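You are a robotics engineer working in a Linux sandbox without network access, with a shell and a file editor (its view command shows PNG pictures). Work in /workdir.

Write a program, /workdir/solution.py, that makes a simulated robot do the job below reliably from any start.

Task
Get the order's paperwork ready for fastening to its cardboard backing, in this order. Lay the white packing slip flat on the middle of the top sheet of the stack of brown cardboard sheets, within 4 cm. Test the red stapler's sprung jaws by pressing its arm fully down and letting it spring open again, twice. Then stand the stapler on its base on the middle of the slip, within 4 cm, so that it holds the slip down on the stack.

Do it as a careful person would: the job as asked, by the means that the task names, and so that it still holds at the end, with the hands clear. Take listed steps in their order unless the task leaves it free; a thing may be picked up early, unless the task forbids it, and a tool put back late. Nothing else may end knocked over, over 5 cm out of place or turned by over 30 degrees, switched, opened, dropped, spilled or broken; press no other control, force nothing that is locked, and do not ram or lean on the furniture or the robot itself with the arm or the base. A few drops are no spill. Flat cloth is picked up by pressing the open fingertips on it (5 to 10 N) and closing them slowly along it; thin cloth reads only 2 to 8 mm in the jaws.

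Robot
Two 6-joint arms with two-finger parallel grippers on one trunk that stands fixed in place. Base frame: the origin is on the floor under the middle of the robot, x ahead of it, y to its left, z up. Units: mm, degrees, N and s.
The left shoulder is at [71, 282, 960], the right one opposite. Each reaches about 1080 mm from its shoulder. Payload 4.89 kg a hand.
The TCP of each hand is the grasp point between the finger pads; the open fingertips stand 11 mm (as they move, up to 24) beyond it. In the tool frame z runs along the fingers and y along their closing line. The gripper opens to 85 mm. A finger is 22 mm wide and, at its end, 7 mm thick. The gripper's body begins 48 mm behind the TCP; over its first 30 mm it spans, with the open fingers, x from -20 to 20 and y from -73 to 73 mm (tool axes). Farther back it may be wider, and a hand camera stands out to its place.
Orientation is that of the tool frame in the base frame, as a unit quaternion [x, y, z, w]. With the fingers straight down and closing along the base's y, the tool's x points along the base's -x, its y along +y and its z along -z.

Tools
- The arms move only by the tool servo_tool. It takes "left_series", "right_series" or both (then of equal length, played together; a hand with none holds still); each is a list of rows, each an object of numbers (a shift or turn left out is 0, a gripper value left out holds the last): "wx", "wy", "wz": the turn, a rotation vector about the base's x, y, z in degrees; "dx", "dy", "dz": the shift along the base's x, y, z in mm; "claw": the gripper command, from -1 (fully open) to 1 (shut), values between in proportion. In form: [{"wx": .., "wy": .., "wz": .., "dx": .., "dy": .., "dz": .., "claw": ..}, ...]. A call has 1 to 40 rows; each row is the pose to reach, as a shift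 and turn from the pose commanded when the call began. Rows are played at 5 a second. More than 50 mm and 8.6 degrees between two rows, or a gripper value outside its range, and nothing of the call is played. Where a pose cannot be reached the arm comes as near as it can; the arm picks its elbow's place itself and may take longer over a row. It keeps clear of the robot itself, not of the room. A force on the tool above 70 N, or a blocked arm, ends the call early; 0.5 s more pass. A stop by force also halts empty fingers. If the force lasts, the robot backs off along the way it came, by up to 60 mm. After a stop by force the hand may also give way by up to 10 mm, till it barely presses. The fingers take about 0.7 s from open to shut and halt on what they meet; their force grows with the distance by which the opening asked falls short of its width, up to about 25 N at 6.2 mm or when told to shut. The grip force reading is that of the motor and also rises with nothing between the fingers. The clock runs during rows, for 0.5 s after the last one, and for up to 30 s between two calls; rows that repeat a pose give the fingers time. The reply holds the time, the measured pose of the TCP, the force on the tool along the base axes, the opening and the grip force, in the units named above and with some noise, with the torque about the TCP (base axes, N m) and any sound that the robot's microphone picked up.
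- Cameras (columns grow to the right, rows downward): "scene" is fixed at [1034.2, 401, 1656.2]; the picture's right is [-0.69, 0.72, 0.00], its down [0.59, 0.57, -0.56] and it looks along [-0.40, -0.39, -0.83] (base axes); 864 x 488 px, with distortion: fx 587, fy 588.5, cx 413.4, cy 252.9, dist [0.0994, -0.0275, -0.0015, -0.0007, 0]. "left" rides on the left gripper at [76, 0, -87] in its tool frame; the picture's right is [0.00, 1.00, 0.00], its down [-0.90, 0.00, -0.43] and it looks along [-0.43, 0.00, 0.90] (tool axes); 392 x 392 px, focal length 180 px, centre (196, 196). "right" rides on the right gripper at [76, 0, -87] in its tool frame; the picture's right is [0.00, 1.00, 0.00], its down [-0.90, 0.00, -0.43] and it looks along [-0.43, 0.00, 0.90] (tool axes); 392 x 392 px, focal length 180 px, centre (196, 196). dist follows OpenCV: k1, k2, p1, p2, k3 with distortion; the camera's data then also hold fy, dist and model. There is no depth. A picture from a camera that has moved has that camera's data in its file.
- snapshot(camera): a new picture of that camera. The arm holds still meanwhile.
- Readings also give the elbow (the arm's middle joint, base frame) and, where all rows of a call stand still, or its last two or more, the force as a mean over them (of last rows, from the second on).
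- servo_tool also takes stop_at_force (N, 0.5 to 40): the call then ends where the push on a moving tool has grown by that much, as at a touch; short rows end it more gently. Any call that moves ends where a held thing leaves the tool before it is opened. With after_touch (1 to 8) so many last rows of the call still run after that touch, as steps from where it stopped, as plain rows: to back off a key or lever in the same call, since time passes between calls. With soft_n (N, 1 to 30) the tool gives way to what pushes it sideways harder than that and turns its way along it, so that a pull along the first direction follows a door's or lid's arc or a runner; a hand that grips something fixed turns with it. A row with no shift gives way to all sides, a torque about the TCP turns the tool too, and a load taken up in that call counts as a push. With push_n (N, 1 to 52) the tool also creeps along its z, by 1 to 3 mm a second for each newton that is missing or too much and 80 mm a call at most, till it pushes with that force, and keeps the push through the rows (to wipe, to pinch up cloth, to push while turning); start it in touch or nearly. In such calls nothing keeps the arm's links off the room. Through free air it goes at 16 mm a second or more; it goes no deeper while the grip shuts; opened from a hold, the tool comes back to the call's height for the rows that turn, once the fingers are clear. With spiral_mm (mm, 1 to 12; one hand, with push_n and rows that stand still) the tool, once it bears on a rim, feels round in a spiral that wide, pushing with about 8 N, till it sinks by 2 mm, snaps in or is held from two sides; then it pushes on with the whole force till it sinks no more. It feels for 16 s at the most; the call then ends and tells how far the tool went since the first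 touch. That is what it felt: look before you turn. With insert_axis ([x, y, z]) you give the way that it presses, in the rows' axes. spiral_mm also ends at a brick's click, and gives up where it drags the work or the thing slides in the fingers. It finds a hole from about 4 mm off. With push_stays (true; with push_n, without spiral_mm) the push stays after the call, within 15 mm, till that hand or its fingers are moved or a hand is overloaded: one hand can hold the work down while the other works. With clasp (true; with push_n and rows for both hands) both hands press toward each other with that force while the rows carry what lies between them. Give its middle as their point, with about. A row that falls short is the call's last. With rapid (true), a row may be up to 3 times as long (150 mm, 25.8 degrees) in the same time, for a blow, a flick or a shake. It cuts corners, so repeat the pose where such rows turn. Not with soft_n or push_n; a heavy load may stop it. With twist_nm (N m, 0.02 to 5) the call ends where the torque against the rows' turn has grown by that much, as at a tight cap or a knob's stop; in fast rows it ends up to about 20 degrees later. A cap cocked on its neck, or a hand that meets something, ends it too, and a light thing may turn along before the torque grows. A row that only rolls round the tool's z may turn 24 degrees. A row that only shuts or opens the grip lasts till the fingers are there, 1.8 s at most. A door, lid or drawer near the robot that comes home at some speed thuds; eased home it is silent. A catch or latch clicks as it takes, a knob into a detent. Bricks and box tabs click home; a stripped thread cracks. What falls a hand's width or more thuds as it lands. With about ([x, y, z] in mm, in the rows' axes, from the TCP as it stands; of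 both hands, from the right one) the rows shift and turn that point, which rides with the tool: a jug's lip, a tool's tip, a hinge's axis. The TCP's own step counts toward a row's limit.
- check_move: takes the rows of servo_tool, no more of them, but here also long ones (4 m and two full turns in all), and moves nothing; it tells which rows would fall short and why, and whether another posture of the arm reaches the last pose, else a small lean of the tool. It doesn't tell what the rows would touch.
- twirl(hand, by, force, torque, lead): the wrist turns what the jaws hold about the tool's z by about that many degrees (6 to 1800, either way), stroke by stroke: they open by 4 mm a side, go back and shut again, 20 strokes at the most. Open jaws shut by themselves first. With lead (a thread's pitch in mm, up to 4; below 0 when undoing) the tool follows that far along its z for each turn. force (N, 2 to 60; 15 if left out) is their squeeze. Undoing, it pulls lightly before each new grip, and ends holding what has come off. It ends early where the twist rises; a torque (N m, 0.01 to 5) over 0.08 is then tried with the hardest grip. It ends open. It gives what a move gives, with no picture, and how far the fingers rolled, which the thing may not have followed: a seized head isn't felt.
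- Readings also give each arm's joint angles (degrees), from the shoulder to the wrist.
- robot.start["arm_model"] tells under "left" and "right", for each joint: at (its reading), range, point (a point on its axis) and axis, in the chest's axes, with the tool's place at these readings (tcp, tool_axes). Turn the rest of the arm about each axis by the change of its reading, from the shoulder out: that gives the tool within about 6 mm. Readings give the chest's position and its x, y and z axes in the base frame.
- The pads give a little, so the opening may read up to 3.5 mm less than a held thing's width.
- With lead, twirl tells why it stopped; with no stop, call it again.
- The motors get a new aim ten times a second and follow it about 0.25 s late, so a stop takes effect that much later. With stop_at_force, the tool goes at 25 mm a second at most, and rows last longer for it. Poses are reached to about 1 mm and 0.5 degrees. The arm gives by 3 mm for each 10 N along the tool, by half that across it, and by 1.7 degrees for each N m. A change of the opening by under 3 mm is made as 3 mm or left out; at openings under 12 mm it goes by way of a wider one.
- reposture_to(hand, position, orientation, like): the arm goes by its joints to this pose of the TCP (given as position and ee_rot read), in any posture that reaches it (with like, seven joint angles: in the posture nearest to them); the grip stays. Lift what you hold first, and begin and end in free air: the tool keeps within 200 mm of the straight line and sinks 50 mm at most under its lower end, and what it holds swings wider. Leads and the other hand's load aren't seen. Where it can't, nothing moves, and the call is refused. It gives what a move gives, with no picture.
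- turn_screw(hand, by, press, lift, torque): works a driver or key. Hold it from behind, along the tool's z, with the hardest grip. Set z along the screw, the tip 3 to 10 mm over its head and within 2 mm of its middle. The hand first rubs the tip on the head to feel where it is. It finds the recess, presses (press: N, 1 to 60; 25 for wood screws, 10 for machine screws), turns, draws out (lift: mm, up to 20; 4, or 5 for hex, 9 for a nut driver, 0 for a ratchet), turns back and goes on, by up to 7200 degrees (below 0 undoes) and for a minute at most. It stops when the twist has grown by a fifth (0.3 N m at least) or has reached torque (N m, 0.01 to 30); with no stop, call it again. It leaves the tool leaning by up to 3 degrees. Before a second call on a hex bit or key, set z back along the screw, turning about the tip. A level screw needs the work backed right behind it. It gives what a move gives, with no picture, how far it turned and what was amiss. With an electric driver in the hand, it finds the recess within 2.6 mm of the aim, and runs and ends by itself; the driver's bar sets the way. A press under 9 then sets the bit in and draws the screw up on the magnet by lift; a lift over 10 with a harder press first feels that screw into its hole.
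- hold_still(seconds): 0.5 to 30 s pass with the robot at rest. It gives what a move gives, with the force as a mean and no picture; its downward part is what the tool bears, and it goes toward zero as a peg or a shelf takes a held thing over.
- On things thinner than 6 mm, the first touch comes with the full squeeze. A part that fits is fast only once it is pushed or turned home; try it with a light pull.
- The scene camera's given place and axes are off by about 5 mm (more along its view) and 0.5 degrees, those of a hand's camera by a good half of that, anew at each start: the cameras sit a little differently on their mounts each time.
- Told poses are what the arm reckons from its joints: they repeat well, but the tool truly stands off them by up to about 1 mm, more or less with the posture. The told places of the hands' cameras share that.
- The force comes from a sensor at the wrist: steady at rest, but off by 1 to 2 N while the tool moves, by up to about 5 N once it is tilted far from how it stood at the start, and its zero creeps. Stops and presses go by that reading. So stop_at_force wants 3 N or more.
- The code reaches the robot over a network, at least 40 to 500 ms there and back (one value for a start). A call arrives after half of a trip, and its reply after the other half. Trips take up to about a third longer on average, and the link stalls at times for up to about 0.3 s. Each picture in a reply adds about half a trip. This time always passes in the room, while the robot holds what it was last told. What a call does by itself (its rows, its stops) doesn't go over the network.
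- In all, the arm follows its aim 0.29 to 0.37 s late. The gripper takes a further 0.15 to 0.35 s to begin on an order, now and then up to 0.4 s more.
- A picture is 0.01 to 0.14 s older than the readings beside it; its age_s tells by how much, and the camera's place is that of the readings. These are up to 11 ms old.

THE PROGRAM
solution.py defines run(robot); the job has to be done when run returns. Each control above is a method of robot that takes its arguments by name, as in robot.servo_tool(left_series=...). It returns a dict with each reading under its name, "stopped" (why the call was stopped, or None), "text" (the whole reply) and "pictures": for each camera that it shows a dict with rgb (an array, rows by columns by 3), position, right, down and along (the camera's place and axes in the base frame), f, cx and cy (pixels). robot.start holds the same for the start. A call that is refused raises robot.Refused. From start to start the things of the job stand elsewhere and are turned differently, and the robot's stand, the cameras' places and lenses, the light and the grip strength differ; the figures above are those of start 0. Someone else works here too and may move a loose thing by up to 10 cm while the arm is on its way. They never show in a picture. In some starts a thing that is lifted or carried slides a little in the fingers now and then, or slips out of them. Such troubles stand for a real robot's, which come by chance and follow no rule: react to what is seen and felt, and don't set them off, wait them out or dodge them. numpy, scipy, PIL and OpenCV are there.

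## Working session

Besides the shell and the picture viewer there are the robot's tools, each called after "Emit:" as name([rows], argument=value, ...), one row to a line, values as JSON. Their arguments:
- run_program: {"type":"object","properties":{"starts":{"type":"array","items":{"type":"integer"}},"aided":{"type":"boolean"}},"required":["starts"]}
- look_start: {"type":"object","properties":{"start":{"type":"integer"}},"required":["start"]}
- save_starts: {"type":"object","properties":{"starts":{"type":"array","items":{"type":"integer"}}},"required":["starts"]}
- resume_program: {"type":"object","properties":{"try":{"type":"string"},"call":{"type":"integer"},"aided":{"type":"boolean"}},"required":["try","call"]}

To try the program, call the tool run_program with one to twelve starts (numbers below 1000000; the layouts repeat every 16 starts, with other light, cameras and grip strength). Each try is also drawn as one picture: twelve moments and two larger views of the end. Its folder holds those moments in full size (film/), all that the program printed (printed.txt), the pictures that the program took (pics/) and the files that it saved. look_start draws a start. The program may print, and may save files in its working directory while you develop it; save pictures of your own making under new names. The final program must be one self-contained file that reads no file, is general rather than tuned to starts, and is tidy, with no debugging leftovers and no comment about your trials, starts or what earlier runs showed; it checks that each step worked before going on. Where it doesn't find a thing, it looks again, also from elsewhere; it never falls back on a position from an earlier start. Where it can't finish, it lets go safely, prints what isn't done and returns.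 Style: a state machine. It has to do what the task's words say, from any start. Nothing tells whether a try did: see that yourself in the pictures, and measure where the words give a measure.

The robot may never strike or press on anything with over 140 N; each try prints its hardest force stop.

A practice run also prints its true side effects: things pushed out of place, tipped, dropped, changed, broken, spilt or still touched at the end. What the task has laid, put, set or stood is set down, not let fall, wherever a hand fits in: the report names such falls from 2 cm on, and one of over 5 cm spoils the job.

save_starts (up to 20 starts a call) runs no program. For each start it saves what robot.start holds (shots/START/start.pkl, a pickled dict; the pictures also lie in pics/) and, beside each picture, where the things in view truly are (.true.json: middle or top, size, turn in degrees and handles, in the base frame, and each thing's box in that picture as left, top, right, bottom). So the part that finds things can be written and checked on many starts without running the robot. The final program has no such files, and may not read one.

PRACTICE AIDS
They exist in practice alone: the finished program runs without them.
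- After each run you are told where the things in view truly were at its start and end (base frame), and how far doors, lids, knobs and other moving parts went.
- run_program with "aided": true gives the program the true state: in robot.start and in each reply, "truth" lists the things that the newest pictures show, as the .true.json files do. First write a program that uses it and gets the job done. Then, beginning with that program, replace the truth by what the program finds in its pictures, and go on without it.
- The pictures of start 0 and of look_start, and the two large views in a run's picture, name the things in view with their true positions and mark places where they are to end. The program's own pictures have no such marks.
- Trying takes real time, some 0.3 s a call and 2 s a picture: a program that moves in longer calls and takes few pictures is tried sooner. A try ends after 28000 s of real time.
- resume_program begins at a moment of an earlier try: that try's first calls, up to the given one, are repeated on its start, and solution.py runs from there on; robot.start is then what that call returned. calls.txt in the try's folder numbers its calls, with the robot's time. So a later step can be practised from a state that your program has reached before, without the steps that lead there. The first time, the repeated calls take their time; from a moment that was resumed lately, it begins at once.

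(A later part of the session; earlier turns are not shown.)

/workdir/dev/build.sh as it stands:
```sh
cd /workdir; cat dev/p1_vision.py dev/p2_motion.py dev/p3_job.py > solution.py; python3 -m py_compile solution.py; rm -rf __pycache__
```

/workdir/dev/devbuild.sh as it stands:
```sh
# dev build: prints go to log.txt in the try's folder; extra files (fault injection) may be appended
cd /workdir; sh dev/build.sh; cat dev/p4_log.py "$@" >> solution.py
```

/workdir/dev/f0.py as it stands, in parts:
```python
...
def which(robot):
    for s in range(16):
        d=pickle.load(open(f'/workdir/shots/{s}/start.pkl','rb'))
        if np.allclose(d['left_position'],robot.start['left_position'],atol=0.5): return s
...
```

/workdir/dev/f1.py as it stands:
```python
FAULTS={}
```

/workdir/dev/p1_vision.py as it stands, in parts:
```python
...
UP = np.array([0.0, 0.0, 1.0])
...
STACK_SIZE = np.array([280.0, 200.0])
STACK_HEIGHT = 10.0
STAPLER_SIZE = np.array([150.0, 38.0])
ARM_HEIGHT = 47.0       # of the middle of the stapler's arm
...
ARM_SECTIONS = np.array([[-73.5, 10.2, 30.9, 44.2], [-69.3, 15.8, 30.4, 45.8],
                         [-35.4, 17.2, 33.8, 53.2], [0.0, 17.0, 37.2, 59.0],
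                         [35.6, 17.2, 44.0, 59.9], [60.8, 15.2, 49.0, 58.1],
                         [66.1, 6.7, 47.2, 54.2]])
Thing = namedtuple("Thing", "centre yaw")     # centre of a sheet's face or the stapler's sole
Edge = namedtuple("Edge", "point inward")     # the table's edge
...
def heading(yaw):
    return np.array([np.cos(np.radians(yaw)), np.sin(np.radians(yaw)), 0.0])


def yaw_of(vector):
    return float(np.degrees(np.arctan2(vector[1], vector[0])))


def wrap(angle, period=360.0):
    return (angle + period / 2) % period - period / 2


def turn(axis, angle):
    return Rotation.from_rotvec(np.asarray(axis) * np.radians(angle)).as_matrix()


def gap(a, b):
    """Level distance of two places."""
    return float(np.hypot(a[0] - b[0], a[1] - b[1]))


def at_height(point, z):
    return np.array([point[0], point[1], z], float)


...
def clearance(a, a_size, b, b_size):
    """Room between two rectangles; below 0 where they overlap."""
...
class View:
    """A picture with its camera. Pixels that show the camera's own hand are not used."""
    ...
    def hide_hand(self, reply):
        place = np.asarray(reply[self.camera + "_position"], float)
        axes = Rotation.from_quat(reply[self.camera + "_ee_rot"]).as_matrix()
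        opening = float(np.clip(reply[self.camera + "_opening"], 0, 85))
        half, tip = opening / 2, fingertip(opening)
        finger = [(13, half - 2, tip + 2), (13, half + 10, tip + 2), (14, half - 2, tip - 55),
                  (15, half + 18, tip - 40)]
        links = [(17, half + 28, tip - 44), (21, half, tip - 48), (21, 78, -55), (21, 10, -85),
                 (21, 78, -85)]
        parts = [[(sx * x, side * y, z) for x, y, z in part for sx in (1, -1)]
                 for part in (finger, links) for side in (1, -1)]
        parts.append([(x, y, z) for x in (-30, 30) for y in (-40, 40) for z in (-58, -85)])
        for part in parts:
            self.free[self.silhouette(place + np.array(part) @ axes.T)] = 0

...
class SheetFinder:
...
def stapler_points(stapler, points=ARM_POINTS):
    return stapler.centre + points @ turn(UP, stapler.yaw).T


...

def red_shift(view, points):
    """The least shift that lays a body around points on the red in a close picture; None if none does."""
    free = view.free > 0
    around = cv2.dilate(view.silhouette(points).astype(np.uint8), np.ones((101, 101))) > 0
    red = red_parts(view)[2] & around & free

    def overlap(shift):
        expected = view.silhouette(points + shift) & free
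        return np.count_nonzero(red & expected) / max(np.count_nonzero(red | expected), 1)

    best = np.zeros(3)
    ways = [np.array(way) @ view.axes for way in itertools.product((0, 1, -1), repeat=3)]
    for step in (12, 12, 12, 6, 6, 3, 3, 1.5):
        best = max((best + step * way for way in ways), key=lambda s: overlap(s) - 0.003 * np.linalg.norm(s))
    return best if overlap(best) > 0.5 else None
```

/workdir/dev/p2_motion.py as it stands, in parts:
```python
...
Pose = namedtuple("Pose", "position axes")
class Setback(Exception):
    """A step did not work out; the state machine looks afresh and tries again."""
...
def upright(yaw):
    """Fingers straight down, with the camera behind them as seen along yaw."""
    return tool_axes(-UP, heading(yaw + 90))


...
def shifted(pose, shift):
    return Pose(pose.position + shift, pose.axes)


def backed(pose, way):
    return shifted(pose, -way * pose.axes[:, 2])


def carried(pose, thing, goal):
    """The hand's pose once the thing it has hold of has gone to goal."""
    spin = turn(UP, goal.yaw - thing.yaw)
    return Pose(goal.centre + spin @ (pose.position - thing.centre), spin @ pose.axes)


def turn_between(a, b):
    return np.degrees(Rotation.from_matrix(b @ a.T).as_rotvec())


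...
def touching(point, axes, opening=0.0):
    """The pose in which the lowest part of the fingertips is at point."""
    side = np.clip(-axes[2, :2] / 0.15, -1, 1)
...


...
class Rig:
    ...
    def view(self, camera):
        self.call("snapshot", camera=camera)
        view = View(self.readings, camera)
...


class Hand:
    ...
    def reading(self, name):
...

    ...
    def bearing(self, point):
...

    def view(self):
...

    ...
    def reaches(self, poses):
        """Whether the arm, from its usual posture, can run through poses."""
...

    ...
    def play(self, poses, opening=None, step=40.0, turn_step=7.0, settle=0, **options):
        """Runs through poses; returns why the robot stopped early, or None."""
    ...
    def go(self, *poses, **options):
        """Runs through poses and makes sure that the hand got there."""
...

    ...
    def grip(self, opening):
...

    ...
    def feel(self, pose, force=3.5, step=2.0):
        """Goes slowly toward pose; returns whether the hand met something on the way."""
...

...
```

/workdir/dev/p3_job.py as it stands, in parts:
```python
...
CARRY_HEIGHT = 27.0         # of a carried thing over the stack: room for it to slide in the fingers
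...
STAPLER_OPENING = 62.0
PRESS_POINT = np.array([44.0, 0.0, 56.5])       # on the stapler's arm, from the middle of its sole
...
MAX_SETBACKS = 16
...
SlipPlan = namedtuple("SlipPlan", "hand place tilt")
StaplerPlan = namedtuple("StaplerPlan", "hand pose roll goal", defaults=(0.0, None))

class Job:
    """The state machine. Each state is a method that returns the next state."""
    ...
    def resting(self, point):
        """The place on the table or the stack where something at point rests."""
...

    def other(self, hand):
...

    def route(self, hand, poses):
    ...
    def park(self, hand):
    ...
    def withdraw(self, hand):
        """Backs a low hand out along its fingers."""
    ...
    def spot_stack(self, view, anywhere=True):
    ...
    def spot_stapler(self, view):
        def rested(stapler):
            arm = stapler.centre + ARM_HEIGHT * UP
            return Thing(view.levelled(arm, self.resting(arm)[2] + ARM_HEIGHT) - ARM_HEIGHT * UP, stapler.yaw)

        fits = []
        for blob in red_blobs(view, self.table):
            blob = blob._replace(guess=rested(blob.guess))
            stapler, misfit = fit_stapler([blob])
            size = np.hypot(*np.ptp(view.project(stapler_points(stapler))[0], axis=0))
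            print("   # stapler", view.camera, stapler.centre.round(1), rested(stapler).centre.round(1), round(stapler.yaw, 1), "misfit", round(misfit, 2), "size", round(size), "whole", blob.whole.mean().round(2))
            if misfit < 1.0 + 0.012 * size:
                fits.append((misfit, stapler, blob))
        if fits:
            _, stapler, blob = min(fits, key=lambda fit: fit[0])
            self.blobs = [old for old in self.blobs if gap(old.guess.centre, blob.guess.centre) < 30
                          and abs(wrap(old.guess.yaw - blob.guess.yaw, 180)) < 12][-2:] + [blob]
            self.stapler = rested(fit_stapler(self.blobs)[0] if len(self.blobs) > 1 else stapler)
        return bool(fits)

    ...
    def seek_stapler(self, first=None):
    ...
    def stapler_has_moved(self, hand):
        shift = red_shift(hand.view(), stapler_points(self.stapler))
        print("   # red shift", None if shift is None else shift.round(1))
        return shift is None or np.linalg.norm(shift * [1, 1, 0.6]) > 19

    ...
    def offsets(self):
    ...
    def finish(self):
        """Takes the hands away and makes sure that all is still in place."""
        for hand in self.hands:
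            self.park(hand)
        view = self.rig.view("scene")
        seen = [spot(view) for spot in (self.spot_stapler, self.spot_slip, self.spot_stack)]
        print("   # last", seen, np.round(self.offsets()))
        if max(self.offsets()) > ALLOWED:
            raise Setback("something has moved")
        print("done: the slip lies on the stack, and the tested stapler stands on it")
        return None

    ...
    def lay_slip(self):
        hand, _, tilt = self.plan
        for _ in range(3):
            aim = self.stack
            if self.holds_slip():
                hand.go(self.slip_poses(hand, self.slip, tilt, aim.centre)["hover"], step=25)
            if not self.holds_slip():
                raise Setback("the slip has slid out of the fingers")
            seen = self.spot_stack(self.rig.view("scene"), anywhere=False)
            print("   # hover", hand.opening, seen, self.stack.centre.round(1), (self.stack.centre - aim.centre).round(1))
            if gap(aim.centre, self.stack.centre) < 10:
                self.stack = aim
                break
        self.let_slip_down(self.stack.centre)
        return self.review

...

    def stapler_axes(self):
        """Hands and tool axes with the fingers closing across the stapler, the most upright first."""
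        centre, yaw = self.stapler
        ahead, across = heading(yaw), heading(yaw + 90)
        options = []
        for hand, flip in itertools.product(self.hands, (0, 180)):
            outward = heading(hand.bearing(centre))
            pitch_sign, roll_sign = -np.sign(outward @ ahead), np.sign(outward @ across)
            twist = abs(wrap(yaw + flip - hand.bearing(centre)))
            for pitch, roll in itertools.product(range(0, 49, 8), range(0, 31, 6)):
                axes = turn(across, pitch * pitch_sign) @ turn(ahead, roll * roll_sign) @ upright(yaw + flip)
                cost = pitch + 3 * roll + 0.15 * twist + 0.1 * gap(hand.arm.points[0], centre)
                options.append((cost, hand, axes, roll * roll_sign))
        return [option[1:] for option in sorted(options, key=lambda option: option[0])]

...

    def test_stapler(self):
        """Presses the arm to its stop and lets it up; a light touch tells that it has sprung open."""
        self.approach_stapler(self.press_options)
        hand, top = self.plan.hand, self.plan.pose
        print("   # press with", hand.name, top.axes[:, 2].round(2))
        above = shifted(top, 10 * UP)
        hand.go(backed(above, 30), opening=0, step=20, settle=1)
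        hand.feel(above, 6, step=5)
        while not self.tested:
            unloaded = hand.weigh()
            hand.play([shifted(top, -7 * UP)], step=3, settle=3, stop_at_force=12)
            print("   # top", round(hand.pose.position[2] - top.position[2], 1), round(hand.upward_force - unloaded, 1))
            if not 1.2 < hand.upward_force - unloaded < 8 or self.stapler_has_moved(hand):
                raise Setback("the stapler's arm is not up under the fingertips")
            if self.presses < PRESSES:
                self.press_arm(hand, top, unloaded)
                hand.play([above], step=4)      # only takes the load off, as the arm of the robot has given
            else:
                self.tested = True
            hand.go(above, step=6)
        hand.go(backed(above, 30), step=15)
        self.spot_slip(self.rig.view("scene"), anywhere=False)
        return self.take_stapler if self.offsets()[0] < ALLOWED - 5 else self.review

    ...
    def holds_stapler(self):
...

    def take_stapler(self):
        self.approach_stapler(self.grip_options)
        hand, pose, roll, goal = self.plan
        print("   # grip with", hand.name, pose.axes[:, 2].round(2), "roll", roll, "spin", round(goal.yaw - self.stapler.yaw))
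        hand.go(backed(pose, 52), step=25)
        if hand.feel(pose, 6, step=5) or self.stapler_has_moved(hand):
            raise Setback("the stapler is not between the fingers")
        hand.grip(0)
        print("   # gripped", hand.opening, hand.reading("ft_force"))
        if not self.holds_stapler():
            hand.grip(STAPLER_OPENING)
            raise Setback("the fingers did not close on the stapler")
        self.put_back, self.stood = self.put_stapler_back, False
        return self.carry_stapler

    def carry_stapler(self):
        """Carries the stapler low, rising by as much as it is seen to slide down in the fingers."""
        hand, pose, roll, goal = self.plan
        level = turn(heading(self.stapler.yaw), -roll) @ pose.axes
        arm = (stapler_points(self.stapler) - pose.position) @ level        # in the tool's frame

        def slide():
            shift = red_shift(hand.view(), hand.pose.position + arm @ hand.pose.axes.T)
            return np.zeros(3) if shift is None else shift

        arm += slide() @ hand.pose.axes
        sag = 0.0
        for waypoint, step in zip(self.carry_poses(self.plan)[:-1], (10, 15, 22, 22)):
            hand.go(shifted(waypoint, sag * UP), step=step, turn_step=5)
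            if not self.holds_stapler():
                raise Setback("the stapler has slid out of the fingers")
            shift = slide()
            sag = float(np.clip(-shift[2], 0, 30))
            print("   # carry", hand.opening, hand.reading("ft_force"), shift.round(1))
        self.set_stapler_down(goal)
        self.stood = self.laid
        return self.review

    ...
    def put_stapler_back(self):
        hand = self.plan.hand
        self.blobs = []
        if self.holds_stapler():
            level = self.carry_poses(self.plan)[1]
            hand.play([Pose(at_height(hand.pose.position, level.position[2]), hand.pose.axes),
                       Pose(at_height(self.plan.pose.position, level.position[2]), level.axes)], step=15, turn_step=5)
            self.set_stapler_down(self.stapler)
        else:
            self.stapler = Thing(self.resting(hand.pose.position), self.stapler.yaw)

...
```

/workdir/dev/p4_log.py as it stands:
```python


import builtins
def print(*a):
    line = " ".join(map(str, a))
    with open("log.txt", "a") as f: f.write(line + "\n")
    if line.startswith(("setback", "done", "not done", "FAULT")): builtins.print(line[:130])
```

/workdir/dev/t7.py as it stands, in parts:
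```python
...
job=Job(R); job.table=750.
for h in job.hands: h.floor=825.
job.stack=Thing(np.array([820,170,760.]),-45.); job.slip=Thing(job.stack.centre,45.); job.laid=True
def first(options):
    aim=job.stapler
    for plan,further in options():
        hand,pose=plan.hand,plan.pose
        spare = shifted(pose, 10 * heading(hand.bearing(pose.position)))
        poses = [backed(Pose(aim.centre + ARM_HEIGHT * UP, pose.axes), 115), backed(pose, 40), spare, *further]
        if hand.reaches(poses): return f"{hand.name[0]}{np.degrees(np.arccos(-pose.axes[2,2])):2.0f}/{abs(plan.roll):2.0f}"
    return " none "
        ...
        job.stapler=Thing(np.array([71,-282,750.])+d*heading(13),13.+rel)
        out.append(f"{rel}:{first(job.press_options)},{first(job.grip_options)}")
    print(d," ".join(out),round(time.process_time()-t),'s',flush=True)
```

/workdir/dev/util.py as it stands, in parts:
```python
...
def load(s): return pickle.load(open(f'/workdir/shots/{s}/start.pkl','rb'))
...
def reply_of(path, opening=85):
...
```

```bash
cd /workdir && cat runs/01[3-8]_*/log.txt runs/021_*/log.txt | grep "grip with" | python -c "
import sys,re,collections,numpy as np
c=collections.Counter()
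for l in sys.stdin:
    z=float(re.search(r'\[(.*)\]',l).group(1).split()[2]); c[(round(np.degrees(np.arccos(-z))/8)*8,abs(float(re.search(r'roll (\S+)',l).group(1))))]+=1
print(sorted(c.items()))"
cp dev/p3_job.py dev/p3_before_pull.py.bak
python - <<'EOF'
p='dev/p3_job.py'
s=open(p).read()
s=s.replace('StaplerPlan = namedtuple("StaplerPlan", "hand pose roll goal", defaults=(0.0, None))','StaplerPlan = namedtuple("StaplerPlan", "hand pose goal")')
a=s.index('    def stapler_axes(self):')
b=s.index('    def test_stapler(self):')
s=s[:a]+'''    def stapler_axes(self, most_pitch, most_roll, skews=(0,)):
        """Hands and tool axes with the fingers closing across the stapler, the most upright first."""
        centre, options = self.stapler.centre, []
        for hand, flip, skew in itertools.product(self.hands, (0, 180), skews):
            yaw = self.stapler.yaw + flip + skew
            ahead, across, outward = heading(yaw), heading(yaw + 90), heading(hand.bearing(centre))
            cost = 0.15 * abs(wrap(yaw - hand.bearing(centre))) + abs(skew) + 0.1 * gap(hand.arm.points[0], centre)
            for pitch, roll in itertools.product(range(0, most_pitch + 1, 8), range(0, most_roll + 1, 6)):
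                lean = turn(across, -pitch * np.sign(outward @ ahead)) @ turn(ahead, roll * np.sign(outward @ across))
                options.append((cost + pitch + 3 * roll, hand, lean @ upright(yaw)))
        return [option[1:] for option in sorted(options, key=lambda option: option[0])]

    def grip_pose(self, hand, axes, way):
        """The pose for taking the stapler by its arm, that way from its middle toward the hand's shoulder."""
        way *= -np.sign(heading(hand.bearing(self.stapler.centre)) @ heading(self.stapler.yaw))
        height = np.interp(way, ARM_SECTIONS[:, 0], ARM_SECTIONS[:, 2:].mean(1)) - 1
        return Pose(stapler_points(self.stapler, np.array([way, 0, height])), axes)

    def press_options(self):
        """Plans for pressing the stapler's arm, each with the further poses that it needs."""
        for hand, axes in self.stapler_axes(48, 30):
            pose = touching(stapler_points(self.stapler, PRESS_POINT), axes)
            yield StaplerPlan(hand, pose, None), [shifted(pose, -25 * UP), shifted(pose, 25 * UP)]

    def carry_options(self):
        """Plans for carrying the stapler: onto the slip, or out of the way while the slip is amiss."""
        if self.laid:
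            spin = wrap(self.slip.yaw - self.stapler.yaw, 180)
            goals = [Thing(self.slip.centre, self.stapler.yaw + angle)
                     for angle in (spin, spin - 180 * np.sign(spin), spin / 2, 0)]
        else:
            along = np.cross(UP, self.edge.inward)
            front = self.stack.centre - self.edge.inward * (STACK_SIZE[1] / 2 + 90)
            places = [Thing(self.resting(front + way * along), self.stapler.yaw) for way in (-120, 120)]
            goals = sorted(places, key=lambda place: -gap(place.centre, self.slip.centre))
        for (hand, axes), way in itertools.product(self.stapler_axes(40, 0), (0, 15)):
            pose = self.grip_pose(hand, axes, way)
            for goal in goals if hand.reaches([pose]) else ():
                plan = StaplerPlan(hand, pose, goal)
                poses = self.carry_poses(plan)
                yield plan, poses + [backed(poses[-1], 115)]

    def pull_options(self):
        """Plans for sliding the stapler nearer; fingers that close askew turn it as well."""
        shifts = [-80 * turn(UP, angle) @ self.edge.inward for angle in (0, -25, 25, -50, 50)]
        for (hand, axes), way in itertools.product(self.stapler_axes(48, 18, (0, -25, 25)), (0, 45)):
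            pose = self.grip_pose(hand, axes, way)
            goals = (Thing(self.stapler.centre + shift, yaw_of(axes[:, 1]) - 90) for shift in shifts)
            goal = next((goal for goal in goals if clearance(goal, STAPLER_SIZE, self.stack, STACK_SIZE) > 25), None)
            if goal is not None:
                yield StaplerPlan(hand, pose, goal), [shifted(pose, goal.centre - self.stapler.centre)]

    def carry_poses(self, plan):
        """The hand's poses with the stapler: lifted, clear of its neighbours, half way, over the goal and down."""
        down = carried(plan.pose, self.stapler, plan.goal)
        shift, spin = down.position - plan.pose.position, turn_between(plan.pose.axes, down.axes)
        height = self.table + STACK_HEIGHT + CARRY_HEIGHT + ARM_HEIGHT
        return [Pose(at_height(plan.pose.position + moved * shift, height), turn(spin, turned) @ plan.pose.axes)
                for moved, turned in ((0.02, 0), (0.2, 0), (0.6, 0.5), (1, 1))] + [down]

    def approach_stapler(self, options):
        """Brings an open hand before the stapler, till a close look bears out the plan; False if out of reach."""
        for _ in range(6):
            aim = self.stapler
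            for plan, further in options():
                hand, pose = plan.hand, plan.pose
                spare = shifted(pose, 10 * heading(hand.bearing(pose.position)))
                poses = [backed(Pose(aim.centre + ARM_HEIGHT * UP, pose.axes), 115), backed(pose, 40), spare, *further]
                if hand.reaches(poses):
                    self.park(self.other(hand))
                    way = self.route(hand, poses)
                    if way:
                        break
            else:
                return False
            hand.go(*way, opening=STAPLER_OPENING)
            if not self.spot_stapler(hand.view()):
                self.withdraw(hand)
                self.seek_stapler()
            elif gap(aim.centre, self.stapler.centre) < 14 and abs(wrap(aim.yaw - self.stapler.yaw)) < 8:
                self.plan = plan._replace(pose=carried(pose, aim, self.stapler))
                return True
        raise Setback("the stapler is not where it was, time and again")

'''+s[b:]
s=s.replace('''        self.approach_stapler(self.press_options)
        hand, top = self.plan.hand, self.plan.pose
''','''        if not self.approach_stapler(self.press_options):
            return self.pull_stapler
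        hand, top, _ = self.plan
''')
a=s.index('    def take_stapler(self):')
b=s.index('        def slide():')
s=s[:a]+'''    def close_on_stapler(self, opening):
        hand, pose, _ = self.plan
        print("   # grip with", hand.name, pose.axes[:, 2].round(2), (pose.position - self.stapler.centre).round(), "skew", round(wrap(yaw_of(pose.axes[:, 1]) - 90 - self.stapler.yaw, 180)))
        hand.go(backed(pose, 52), opening=opening, step=25)
        if hand.feel(pose, 6, step=5) or self.stapler_has_moved(hand):
            raise Setback("the stapler is not between the fingers")
        hand.grip(0)
        print("   # gripped", hand.opening, hand.reading("ft_force"))
        if not self.holds_stapler():
            hand.grip(opening)
            raise Setback("the fingers did not close on the stapler")

    def pull_stapler(self):
        """Slides the stapler toward the table's edge, when it is too far off to be pressed or carried."""
        if not self.approach_stapler(self.pull_options):
            self.setbacks += MAX_SETBACKS // 3
            raise Setback("no hand reaches the stapler")
        hand, _, goal = self.plan
        self.close_on_stapler(85)
        hand.feel(shifted(hand.pose, at_height(goal.centre - self.stapler.centre, 0)), 15, step=5)
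        hand.grip(85)
        self.stapler, self.blobs = goal, []
        hand.go(backed(hand.pose, 115), step=20)
        return self.review

    def take_stapler(self):
        if not self.approach_stapler(self.carry_options):
            return self.pull_stapler
        self.close_on_stapler(STAPLER_OPENING)
        self.put_back, self.stood = self.put_stapler_back, False
        return self.carry_stapler

    def carry_stapler(self):
        """Carries the stapler low, rising by as much as it is seen to slide down in the fingers."""
        hand, pose, goal = self.plan
        arm = (stapler_points(self.stapler) - pose.position) @ pose.axes        # in the tool's frame

'''+s[b:]
s=s.replace('''            level = self.carry_poses(self.plan)[1]
            hand.play([Pose(at_height(hand.pose.position, level.position[2]), hand.pose.axes),
                       Pose(at_height(self.plan.pose.position, level.position[2]), level.axes)], step=15, turn_step=5)
''','''            lifted = self.carry_poses(self.plan)[0]
            hand.play([Pose(at_height(hand.pose.position, lifted.position[2]), hand.pose.axes), lifted],
                      step=15, turn_step=5)
''')
open(p,'w').write(s)
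s=open('dev/t7.py').read()
s=s.replace("/{abs(plan.roll):2.0f}","/{abs(np.degrees(np.arcsin(pose.axes[2,1]))):2.0f}").replace("{first(job.grip_options)}","{first(job.carry_options)},{first(job.pull_options)}").replace("job.laid=True","job.laid=True; job.edge=Edge(np.array([445,134,750.]),heading(45))")
open('dev/t7.py','w').write(s)
EOF
sh dev/build.sh; for d in 900 940 980 1000 1020 1040 1060; do OMP_NUM_THREADS=1 python dev/t7.py $d & done | sort -n; wait
```

```text
[((0, 0.0), 19), ((8, 0.0), 7), ((8, 6.0), 8), ((16, 0.0), 13), ((24, 0.0), 9), ((32, 0.0), 4), ((40, 0.0), 1)]
900 0:r24/ 0,r16/ 0,r16/ 0 30:r24/ 0,r16/ 0,r16/ 0 60:r32/ 0,r16/ 0,r16/ 0 90:l40/ 0, none ,r12/12 120:l24/ 0,l32/ 0,l24/ 0 150:r16/ 0,r16/ 0,r16/ 0 180:r16/ 0,r16/ 0,r16/ 0 4 s
940 0:r40/ 0,r24/ 0,r16/ 0 30:r40/ 0,r24/ 0,r16/ 0 60:r48/ 4,r40/ 0,r32/ 0 90:l48/ 4, none ,l40/ 0 120:l32/ 0,l40/ 0,l32/ 0 150:r24/ 0,r24/ 0,r24/ 0 180:r16/ 0,r24/ 0,r16/ 0 7 s
980 0: none ,r32/ 0,r24/ 0 30:r50/12,r32/ 0,r24/ 0 60:r52/16, none ,r32/ 0 90:l46/18, none ,l49/ 8 120:l40/ 0, none ,l48/ 0 150:r32/ 0, none ,r32/ 0 180:r24/ 0,r32/ 0,r24/ 0 16 s
1000 0: none ,r40/ 0,r32/ 0 30: none , none ,r32/ 0 60: none , none ,r40/ 0 90:l55/20, none , none  120:l48/ 0, none ,l48/ 4 150:r40/ 0, none ,r48/ 0 180:r32/ 0,r40/ 0,r32/ 0 19 s
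1020 0: none , none ,r40/ 0 30: none , none ,r40/ 0 60: none , none ,r48/ 4 90: none , none , none  120:l50/12, none , none  150:l48/ 4, none ,r40/ 0 180:r32/ 0, none ,r40/ 0 25 s
1040 0: none , none ,r48/ 0 30: none , none ,r48/ 4 60: none , none , none  90: none , none , none  120: none , none , none  150:r50/12, none ,r48/ 4 180:r40/ 0, none ,r48/ 0 30 s
1060 0: none , none , none  30: none , none , none  60: none , none , none  90: none , none , none  120: none , none , none  150:r55/20, none , none  180:r48/ 0, none , none  43 s
```

```bash
cd /workdir && sed -i 's/self.stapler_axes(40, 0)/self.stapler_axes(40, 6)/' dev/p3_job.py && cat > dev/f4.py <<'EOF'

_run2=run
def run(robot):
    emul={0:985,8:1035,7:1010,2:1015,3:985,12:1030}[which(robot)]
    test=Job.test_stapler
    def test_stapler(self):
        Job.test_stapler=test
        d=gap(self.hands[1].arm.points[0],self.stapler.centre)
        lim=2*np.degrees(np.arccos(np.cos(np.radians(7))-(emul-d)/817))
        print("FAULT short reach",round(d),emul,round(lim))
        for h in self.hands:
            self.park(h); h.arm.limits[2,0]=lim
        try: return self.pull_stapler()
        finally:
            for h in self.hands: h.arm.limits[2,0]=14
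    Job.test_stapler=test_stapler
    _run2(robot)
EOF
sh dev/devbuild.sh dev/f0.py dev/f1.py dev/f4.py
```

```text
(no output)
```

Emit:
run_program(starts=[0,8,7,2,3])

```text
start 0: the program ran to its end; ended at 183 s after 129 calls; force stops 0; side effects: none; picture: runs/022_start0/film.png
truly, at the start (base frame, mm): packing slip middle [438.0, 198.0, 750.0], turned 45.0 degrees; cardboard sheet middle [750.0, 170.0, 757.0], turned -45.0 degrees; stapler arm middle [924.0, -60.0, 791.0], turned to -0.0 degrees (shut 0.0, open 9.0); stapler middle [925.0, -61.0, 766.0], turned 116.0 degrees; cardboard sheet middle [750.0, 170.0, 752.0], turned -45.0 degrees; spent tape roll middle [851.0, 496.0, 769.0], turned 22.0 degrees
truly, at the end (base frame, mm): packing slip middle [749.0, 176.0, 760.0], turned 44.0 degrees; cardboard sheet middle [750.0, 170.0, 757.0], turned -45.0 degrees; stapler arm middle [750.0, 180.0, 801.0], turned to -0.0 degrees (shut 0.0, open 9.0); stapler middle [749.0, 179.0, 776.0], turned 44.0 degrees
truly, parts that move: stapler arm turns from 0 (shut) to 9 (open) degrees: -0 at the start, -0 to 9 on the way, -0 at the end; tape dispenser guard turns from 10 (shut) to 80 (open) degrees: 0 at the start, 0 to 0 on the way, 0 at the end; order carton back flap turns from 0 (shut) to 125 (open) degrees: 104 at the start, 104 to 104 on the way, 104 at the end; order carton left flap turns from 0 (shut) to 125 (open) degrees: 97 at the start, 97 to 97 on the way, 97 at the end; order carton right flap turns from 0 (shut) to 125 (open) degrees: 110 at the start, 110 to 110 on the way, 110 at the end; order carton front flap turns from 0 (shut) to 125 (open) degrees: 100 at the start, 100 to 100 on the way, 100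 at the end
FAULT plan 0 []
FAULT short reach 937 985 42
setback: no hand reaches the stapler
done: the slip lies on the stack, and the tested stapler stands on it

start 8: the program ran to its end; ended at 182 s after 124 calls; force stops 0; side effects: none; picture: runs/022_start8/film.png
truly, at the start (base frame, mm): packing slip middle [474.0, 163.0, 750.0], turned 45.0 degrees; cardboard sheet middle [785.0, 134.0, 757.0], turned -45.0 degrees; stapler arm middle [943.0, -93.0, 791.0], turned to -0.0 degrees (shut 0.0, open 9.0); stapler middle [942.0, -93.0, 766.0], turned 7.0 degrees; cardboard sheet middle [785.0, 134.0, 752.0], turned -45.0 degrees
truly, at the end (base frame, mm): packing slip middle [783.0, 135.0, 760.0], turned 45.0 degrees; cardboard sheet middle [785.0, 134.0, 757.0], turned -45.0 degrees; stapler arm middle [791.0, 136.0, 801.0], turned to -0.0 degrees (shut 0.0, open 9.0); stapler middle [790.0, 135.0, 776.0], turned 46.0 degrees
truly, parts that move: stapler arm turns from 0 (shut) to 9 (open) degrees: -0 at the start, -0 to 9 on the way, -0 at the end; tape dispenser guard turns from 10 (shut) to 80 (open) degrees: 0 at the start, 0 to 0 on the way, 0 at the end; order carton back flap turns from 0 (shut) to 125 (open) degrees: 104 at the start, 104 to 104 on the way, 104 at the end; order carton left flap turns from 0 (shut) to 125 (open) degrees: 97 at the start, 97 to 97 on the way, 97 at the end; order carton right flap turns from 0 (shut) to 125 (open) degrees: 110 at the start, 110 to 110 on the way, 110 at the end
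FAULT plan 8 []
FAULT short reach 939 1035 58
done: the slip lies on the stack, and the tested stapler stands on it

start 7: the program ran to its end; ended at 245 s after 129 calls; force stops 0; side effects: none; picture: runs/022_start7/film.png
truly, at the start (base frame, mm): packing slip middle [474.0, 163.0, 750.0], turned 45.0 degrees; cardboard sheet middle [785.0, 134.0, 757.0], turned -45.0 degrees; stapler arm middle [953.0, -68.0, 791.0], turned to -0.0 degrees (shut 0.0, open 9.0); stapler middle [952.0, -67.0, 766.0], turned -47.0 degrees; cardboard sheet middle [785.0, 134.0, 752.0], turned -45.0 degrees
truly, at the end (base frame, mm): packing slip middle [786.0, 138.0, 760.0], turned 44.0 degrees; cardboard sheet middle [785.0, 134.0, 757.0], turned -45.0 degrees; stapler arm middle [796.0, 141.0, 801.0], turned to -0.0 degrees (shut 0.0, open 9.0); stapler middle [795.0, 140.0, 776.0], turned 45.0 degrees
truly, parts that move: stapler arm turns from 0 (shut) to 9 (open) degrees: -0 at the start, -0 to 9 on the way, -0 at the end; tape dispenser guard turns from 10 (shut) to 80 (open) degrees: 0 at the start, 0 to 0 on the way, 0 at the end; order carton back flap turns from 0 (shut) to 125 (open) degrees: 104 at the start, 104 to 104 on the way, 104 at the end; order carton left flap turns from 0 (shut) to 125 (open) degrees: 97 at the start, 97 to 97 on the way, 97 at the end; order carton right flap turns from 0 (shut) to 125 (open) degrees: 110 at the start, 110 to 110 on the way, 110 at the end; tape dispenser roller turns from 0 (shut) to 360 (open) degrees: -0 at the start, -0 to -0 on the way, -0 at the end
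FAULT plan 7 []
FAULT short reach 960 1010 43
done: the slip lies on the stack, and the tested stapler stands on it

start 2: the program ran to its end; ended at 201 s after 132 calls; force stops 0; side effects: none; picture: runs/022_start2/film.png
truly, at the start (base frame, mm): packing slip middle [474.0, 92.0, 750.0], turned 45.0 degrees; cardboard sheet middle [785.0, 64.0, 757.0], turned -45.0 degrees; stapler arm middle [953.0, -123.0, 791.0], turned to -0.0 degrees (shut 0.0, open 9.0); stapler middle [954.0, -123.0, 766.0], turned 146.0 degrees; spent tape roll middle [886.0, 390.0, 769.0], turned 23.0 degrees; tape dispenser guard middle [880.0, 446.0, 776.0], turned to 0.0 degrees (shut 10.0, open 80.0); tape dispenser middle [917.0, 423.0, 775.0], turned -45.0 degrees; cardboard sheet middle [785.0, 64.0, 752.0], turned -45.0 degrees; new tape roll middle [1024.0, 268.0, 767.0], turned -37.0 degrees
truly, at the end (base frame, mm): packing slip middle [783.0, 71.0, 760.0], turned 45.0 degrees; cardboard sheet middle [785.0, 64.0, 757.0], turned -45.0 degrees; stapler arm middle [779.0, 68.0, 801.0], turned to -0.0 degrees (shut 0.0, open 9.0); stapler middle [780.0, 69.0, 776.0], turned -134.0 degrees
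truly, parts that move: stapler arm turns from 0 (shut) to 9 (open) degrees: -0 at the start, -0 to 9 on the way, -0 at the end; tape dispenser guard turns from 10 (shut) to 80 (open) degrees: 0 at the start, 0 to 0 on the way, 0 at the end; order carton back flap turns from 0 (shut) to 125 (open) degrees: 104 at the start, 104 to 104 on the way, 104 at the end; order carton left flap turns from 0 (shut) to 125 (open) degrees: 97 at the start, 97 to 97 on the way, 97 at the end
FAULT plan 2 []
FAULT short reach 939 1015 52
done: the slip lies on the stack, and the tested stapler stands on it

start 3: the program ran to its end; ended at 247 s after 184 calls; force stops 0; side effects: none; picture: runs/022_start3/film.png
truly, at the start (base frame, mm): packing slip middle [438.0, 57.0, 750.0], turned 45.0 degrees; cardboard sheet middle [750.0, 29.0, 757.0], turned -45.0 degrees; stapler arm middle [942.0, -188.0, 791.0], turned to -0.0 degrees (shut 0.0, open 9.0); stapler middle [942.0, -186.0, 766.0], turned -83.0 degrees; cardboard sheet middle [750.0, 29.0, 752.0], turned -45.0 degrees; spent tape roll middle [851.0, 354.0, 769.0], turned 23.0 degrees; tape dispenser guard middle [845.0, 411.0, 776.0], turned to 0.0 degrees (shut 10.0, open 80.0); tape dispenser middle [882.0, 387.0, 775.0], turned -45.0 degrees; new tape roll middle [989.0, 232.0, 767.0], turned -37.0 degrees; tape dispenser roller middle [916.0, 413.0, 775.0], turned to -0.0 degrees (shut 0.0, open 360.0)
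truly, at the end (base frame, mm): packing slip middle [754.0, 37.0, 760.0], turned 44.0 degrees; cardboard sheet middle [750.0, 29.0, 757.0], turned -45.0 degrees; stapler arm middle [758.0, 40.0, 801.0], turned to -0.0 degrees (shut 0.0, open 9.0); stapler middle [757.0, 39.0, 776.0], turned 44.0 degrees
truly, parts that move: stapler arm turns from 0 (shut) to 9 (open) degrees: -0 at the start, -0 to 9 on the way, -0 at the end; tape dispenser guard turns from 10 (shut) to 80 (open) degrees: 0 at the start, 0 to 0 on the way, 0 at the end; tape dispenser roller turns from 0 (shut) to 360 (open) degrees: -0 at the start, -0 to -0 on the way, -0 at the end
FAULT plan 3 []
FAULT short reach 914 985 50
setback: the fingers did not close on the stapler
done: the slip lies on the stack, and the tested stapler stands on it
```

```bash
cd /workdir && for s in 0 8 7 2 3; do echo == $s; sed -n '/short reach/,$p' runs/022_start$s/log.txt | grep -v "# down\|# top\|went down\|# carry" | head -9 | cut -c1-140; done; python - <<'EOF'
import sys; sys.path.insert(0,'dev')
from util import load
exec(open('dev/p1_vision.py').read())
print(load(0)['arm_model']['right']['point'][:3])
st=Thing(np.array([925,-61,750.]),116.); sk=Thing(np.array([750,170,760.]),-45.)
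for a in (0,-25,25,-50,50):
    print(a,[round(clearance(Thing(st.centre-80*turn(UP,a)@heading(45),116+k),STAPLER_SIZE,sk,STACK_SIZE)) for k in (0,-25,25)])
print(clearance(st,STAPLER_SIZE,sk,STACK_SIZE))
EOF
```

```text
== 0
FAULT short reach 937 985 42
   # stapler left [921.  -60.3 751.9] [922.2 -62.9 750.2] -64.4 misfit 0.48 size 97 whole 1.0
   # stapler left [1732.2 -244.3  750.6] [1735.1 -245.4  750.2] 151.5 misfit 0.47 size 18 whole 1.0
setback: no hand reaches the stapler
  86.0 s  recover
  86.0 s  review
   # stapler scene [922.7 -58.8 750. ] [922.7 -58.7 750.2] -64.5 misfit 0.27 size 99 whole 1.0
slip 8 mm from the stack's middle, stapler 289 mm from the slip's
  94.7 s  test_stapler
== 8
FAULT short reach 939 1035 58
   # stapler right [935.8 -96.5 749.3] [934.6 -96.7 750.5] -172.4 misfit 0.56 size 94 whole 1.0
   # grip with right [ 0.4   0.05 -0.91] [-45.  -6.  52.] skew 0
   # red shift [-1.1 -0.2  1. ]
   # gripped 34.6 [-0.7, -0.8, 0.1]
 103.1 s  review
   # stapler scene [ 896.2 -154.5  750.9] [ 896.  -154.5  750.5] -171.2 misfit 0.26 size 91 whole 1.0
slip 7 mm from the stack's middle, stapler 308 mm from the slip's
 105.8 s  test_stapler
== 7
FAULT short reach 960 1010 43
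   # stapler left [948.2 -67.3 748.5] [946.3 -65.3 750. ] 131.9 misfit 0.43 size 70 whole 1.0
   # grip with left [ 0.44 -0.47 -0.77] [-31.  33.  52.] skew 0
   # red shift [-3.6  3.9 -0.9]
   # gripped 35.1 [0.2, -1.0, -0.4]
 133.6 s  review
   # stapler scene [ 905.8 -130.1  751.1] [ 905.2 -129.4  750. ] 133.6 misfit 0.3 size 102 whole 1.0
slip 8 mm from the stack's middle, stapler 292 mm from the slip's
 138.6 s  test_stapler
== 2
FAULT short reach 939 1015 52
   # stapler right [ 958.2 -124.7  746.3] [ 954.1 -124.1  750.4] -34.5 misfit 0.56 size 120 whole 1.0
   # grip with right [ 0.4  -0.07 -0.91] [-37.  25.  41.] skew 25
   # red shift [ 5.2  2.2 -6. ]
   # gripped 34.9 [0.3, 1.3, -0.1]
 116.7 s  review
   # stapler right [ 904.8 -163.8  750.2] [ 904.7 -163.7  750.4] -11.5 misfit 0.19 size 116 whole 0.58
slip 7 mm from the stack's middle, stapler 264 mm from the slip's
 120.0 s  test_stapler
== 3
FAULT short reach 914 985 50
   # stapler right [ 940.4 -188.5  757.8] [ 942.3 -185.6  750.8] 96.7 misfit 0.79 size 129 whole 1.0
   # grip with right [ 0.31  0.04 -0.95] [  5. -45.  41.] skew 0
   # red shift [-1.3 -2.8  5.2]
   # gripped 35.5 [-1.0, -1.2, 4.0]
 145.5 s  review
   # stapler scene [ 893.5 -231.9  751.1] [ 893.4 -231.8  750.8] 97.9 misfit 0.27 size 90 whole 1.0
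slip 14 mm from the stack's middle, stapler 301 mm from the slip's
 148.5 s  test_stapler
[[60.0, -420.0, 0.0], [35.3, -284.2, 0.0], [35.3, -284.2, 0.0]]
0 [70, 80, 71]
-25 [36, 46, 37]
25 [104, 114, 104]
-50 [9, 19, 9]
50 [131, 141, 132]
69.98566505710355
```

```bash
cd /workdir && cat runs/01[3-8]_*/log.txt runs/02[12]_*/log.txt | grep "# stapler" | python -c "
import sys,re,numpy as np
R=[]
for l in sys.stdin:
    p=list(map(float,re.findall(r'\[(.*?)\]',l)[1].split())); m=re.search(r'misfit (\S+) size (\S+) whole (\S+)',l)
    R.append((l.split()[2]=='scene',*p[:2],*map(float,m.groups())))
R=np.array(R); true=(R[:,1]<1100)&(R[:,2]<260)&(R[:,2]>-300)
print(len(R),true.sum()); print('true size min',np.sort(R[true,4])[:8],'rel misfit max',np.sort(R[true,3]/(1+.012*R[true,4]))[-8:].round(2))
print(R[~true].round(2))"; grep -B6 -A5 "did not close" runs/022_start3/log.txt | cut -c1-140
```

```text
409 404
true size min [56. 58. 58. 58. 59. 63. 65. 65.] rel misfit max [0.54 0.55 0.62 0.65 0.65 0.76 0.76 1.07]
[[ 0.0000e+00  9.0070e+02  4.3740e+02  1.4900e+00  2.5000e+01  9.8000e-01]
 [ 0.0000e+00  9.1070e+02  4.6380e+02  1.5300e+00  2.2000e+01  1.0000e+00]
 [ 0.0000e+00  1.7351e+03 -2.4540e+02  4.7000e-01  1.8000e+01  1.0000e+00]
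 [ 1.0000e+00  9.0700e+02 -3.1830e+02  2.9000e-01  9.8000e+01  1.0000e+00]
 [ 0.0000e+00  9.0540e+02 -3.1870e+02  5.4000e-01  1.1500e+02  1.0000e+00]]
   # red shift [ 0.4 -2.6  2.1]
 187.0 s  take_stapler
   # stapler right [ 893.8 -240.   758.6] [ 893.4 -237.1  750.8] 97.9 misfit 0.84 size 127 whole 1.0
   # grip with right [ 0.  0. -1.] [ 0.  0. 47.] skew 0
   # red shift [  5.3 -16.7  11.7]
   # gripped 0.0 [0.2, -0.3, 0.3]
setback: the fingers did not close on the stapler
 198.3 s  recover
 200.5 s  review
   # stapler scene [ 907.1 -318.4  751.2] [ 907.  -318.3  750.8] 98.2 misfit 0.29 size 98 whole 1.0
slip 14 mm from the stack's middle, stapler 386 mm from the slip's
 203.6 s  take_stapler
```

```bash
cd /workdir && cat > dev/t8.py <<'EOF'
import sys,glob,re,json,os; sys.path.insert(0,'dev')
from util import *
src=open('dev/p1_vision.py').read().replace("return best if overlap(best) > 0.5 else None","return best, overlap(best), overlap(np.zeros(3))")
exec(src)
rng=np.random.default_rng(0)
for run in sys.argv[1:]:
    L=open(run+'/log.txt').read().split('\n'); est=[]
    for l in L:
        if '# stapler' in l and 'scene' not in l:
            p=np.array(list(map(float,re.findall(r'\[(.*?)\]',l)[1].split()))); y=float(l.split(']')[2].split()[0])
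            if p[0]<1100 and p[1]<260: cur=Thing(p,y)
        if '# grip with' in l: est.append(cur)
    for st in est[:2]:
        for f in sorted(glob.glob(run+'/pics/*_[lr]*.png')):
            r,cam=reply_of(f,62)
            if np.linalg.norm(r[cam+'_position']-st.centre-47*UP)<20:
                v=View(r,cam); out=[]
                for k in (0,-80,-55,-30,30,55,80):
                    b,o,o0=red_shift(v,stapler_points(st)+k*heading(st.yaw))
                    out.append(f"{k}:{np.linalg.norm(b*[1,1,.6]):.0f}/{o:.2f}")
                print(run[5:],os.path.basename(f)[:5],round(np.degrees(np.arccos(-Rotation.from_quat(r[cam+'_ee_rot']).as_matrix()[2,2]))),*out); break
EOF
ls -d runs/022_start3 runs/018_start{16,17,18,21,23,24} runs/014_start{7,13} runs/016_start7 | OMP_NUM_THREADS=1 xargs -P 6 -n 1 python dev/t8.py
```

```text
014_start13 153_r 24 0:1/0.97 -80:0/0.22 -55:55/0.97 -30:30/0.97 30:29/0.97 55:40/0.89 80:55/0.87
014_start7 114_l 32 0:1/0.94 -80:56/0.75 -55:51/0.89 -30:31/0.93 30:28/0.94 55:0/0.12 80:0/0.09
018_start18 119_r 16 0:1/0.95 -80:0/0.34 -55:0/0.41 -30:28/0.94 30:27/0.93 55:38/0.90 80:52/0.87
018_start17 154_r 6 0:3/0.95 -80:37/0.85 -55:31/0.87 -30:26/0.94 30:32/0.95 55:57/0.94 80:67/0.72
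018_start16 109_l 24 0:5/0.97 -80:0/0.23 -55:51/0.96 -30:25/0.97 30:34/0.97 55:49/0.93 80:64/0.89
018_start16 109_l 24 0:21/0.96 -80:10/0.20 -55:7/0.23 -30:50/0.96 30:14/0.96 55:36/0.95 80:49/0.91
016_start7 182_l 40 0:7/0.88 -80:65/0.63 -55:58/0.86 -30:35/0.88 30:15/0.81 55:44/0.84 80:0/0.04
016_start7 209_l 0 0:1/0.97 -80:37/0.88 -55:34/0.91 -30:27/0.96 30:29/0.97 55:54/0.97 80:64/0.70
018_start21 113_r 16 0:4/0.92 -80:36/0.76 -55:38/0.84 -30:24/0.92 30:33/0.93 55:58/0.93 80:0/0.13
018_start23 125_r 32 0:6/0.87 -80:49/0.68 -55:49/0.92 -30:23/0.91 30:34/0.88 55:60/0.88 80:0/0.06
018_start24 102_r 8 0:1/0.94 -80:40/0.79 -55:36/0.84 -30:29/0.91 30:29/0.93 55:55/0.94 80:9/0.28
018_start24 144_r 8 0:1/0.94 -80:38/0.79 -55:35/0.84 -30:28/0.91 30:30/0.94 55:55/0.94 80:11/0.29
022_start3 170_r 0 0:20/0.64 -80:6/0.95 -55:18/0.90 -30:45/0.90 30:29/0.54 55:34/0.42 80:35/0.30
```

```bash
cd /workdir && python - <<'EOF'
p='dev/p1_vision.py'
s=open(p).read()
s=s.replace("def red_shift(view, points):","def red_shift(view, points, least_overlap):")
s=s.replace("return best if overlap(best) > 0.5 else None","return best if overlap(best) > least_overlap else None")
open(p,'w').write(s)
p='dev/p3_job.py'
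s=open(p).read()
s=s.replace("red_shift(hand.view(), stapler_points(self.stapler))","red_shift(hand.view(), stapler_points(self.stapler), 0.75)")
s=s.replace("red_shift(hand.view(), hand.pose.position + arm @ hand.pose.axes.T)","red_shift(hand.view(), hand.pose.position + arm @ hand.pose.axes.T, 0.5)")
s=s.replace("            if misfit < 1.0 + 0.012 * size:\n","            if size > 40 and misfit < 1.0 + 0.012 * size:       # both in pixels\n")
s=s.replace("fits.append((misfit, stapler, blob))","fits.append((misfit / size, stapler, blob))")
s=s.replace('''        seen = [spot(view) for spot in (self.spot_stapler, self.spot_slip, self.spot_stack)]
        print("   # last", seen, np.round(self.offsets()))
''','''        for spot in (self.spot_stapler, self.spot_slip, self.spot_stack):
            spot(view)
        print("   # last", np.round(self.offsets()))
''')
s=s.replace('''            seen = self.spot_stack(self.rig.view("scene"), anywhere=False)
            print("   # hover", hand.opening, seen, self''','''            self.spot_stack(self.rig.view("scene"), anywhere=False)
            print("   # hover", hand.opening, self''')
s=s.replace('''            shift = slide()
            sag = float(np.clip(-shift[2], 0, 30))
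            print("   # carry", hand.opening, hand.reading("ft_force"), shift.round(1))
''','''            sag = float(np.clip(-slide()[2], 0, 30))
            print("   # carry", hand.opening, hand.reading("ft_force"), round(sag, 1))
''')
open(p,'w').write(s)
EOF
cat dev/build.sh; cat > dev/final.sh <<'EOF'
# final build: the plain build without the development prints
cd /workdir; sh dev/build.sh; sed -i '/^ *print("   # /d' solution.py
EOF
sh dev/devbuild.sh
```

```text
cd /workdir; cat dev/p1_vision.py dev/p2_motion.py dev/p3_job.py > solution.py; python3 -m py_compile solution.py; rm -rf __pycache__
```

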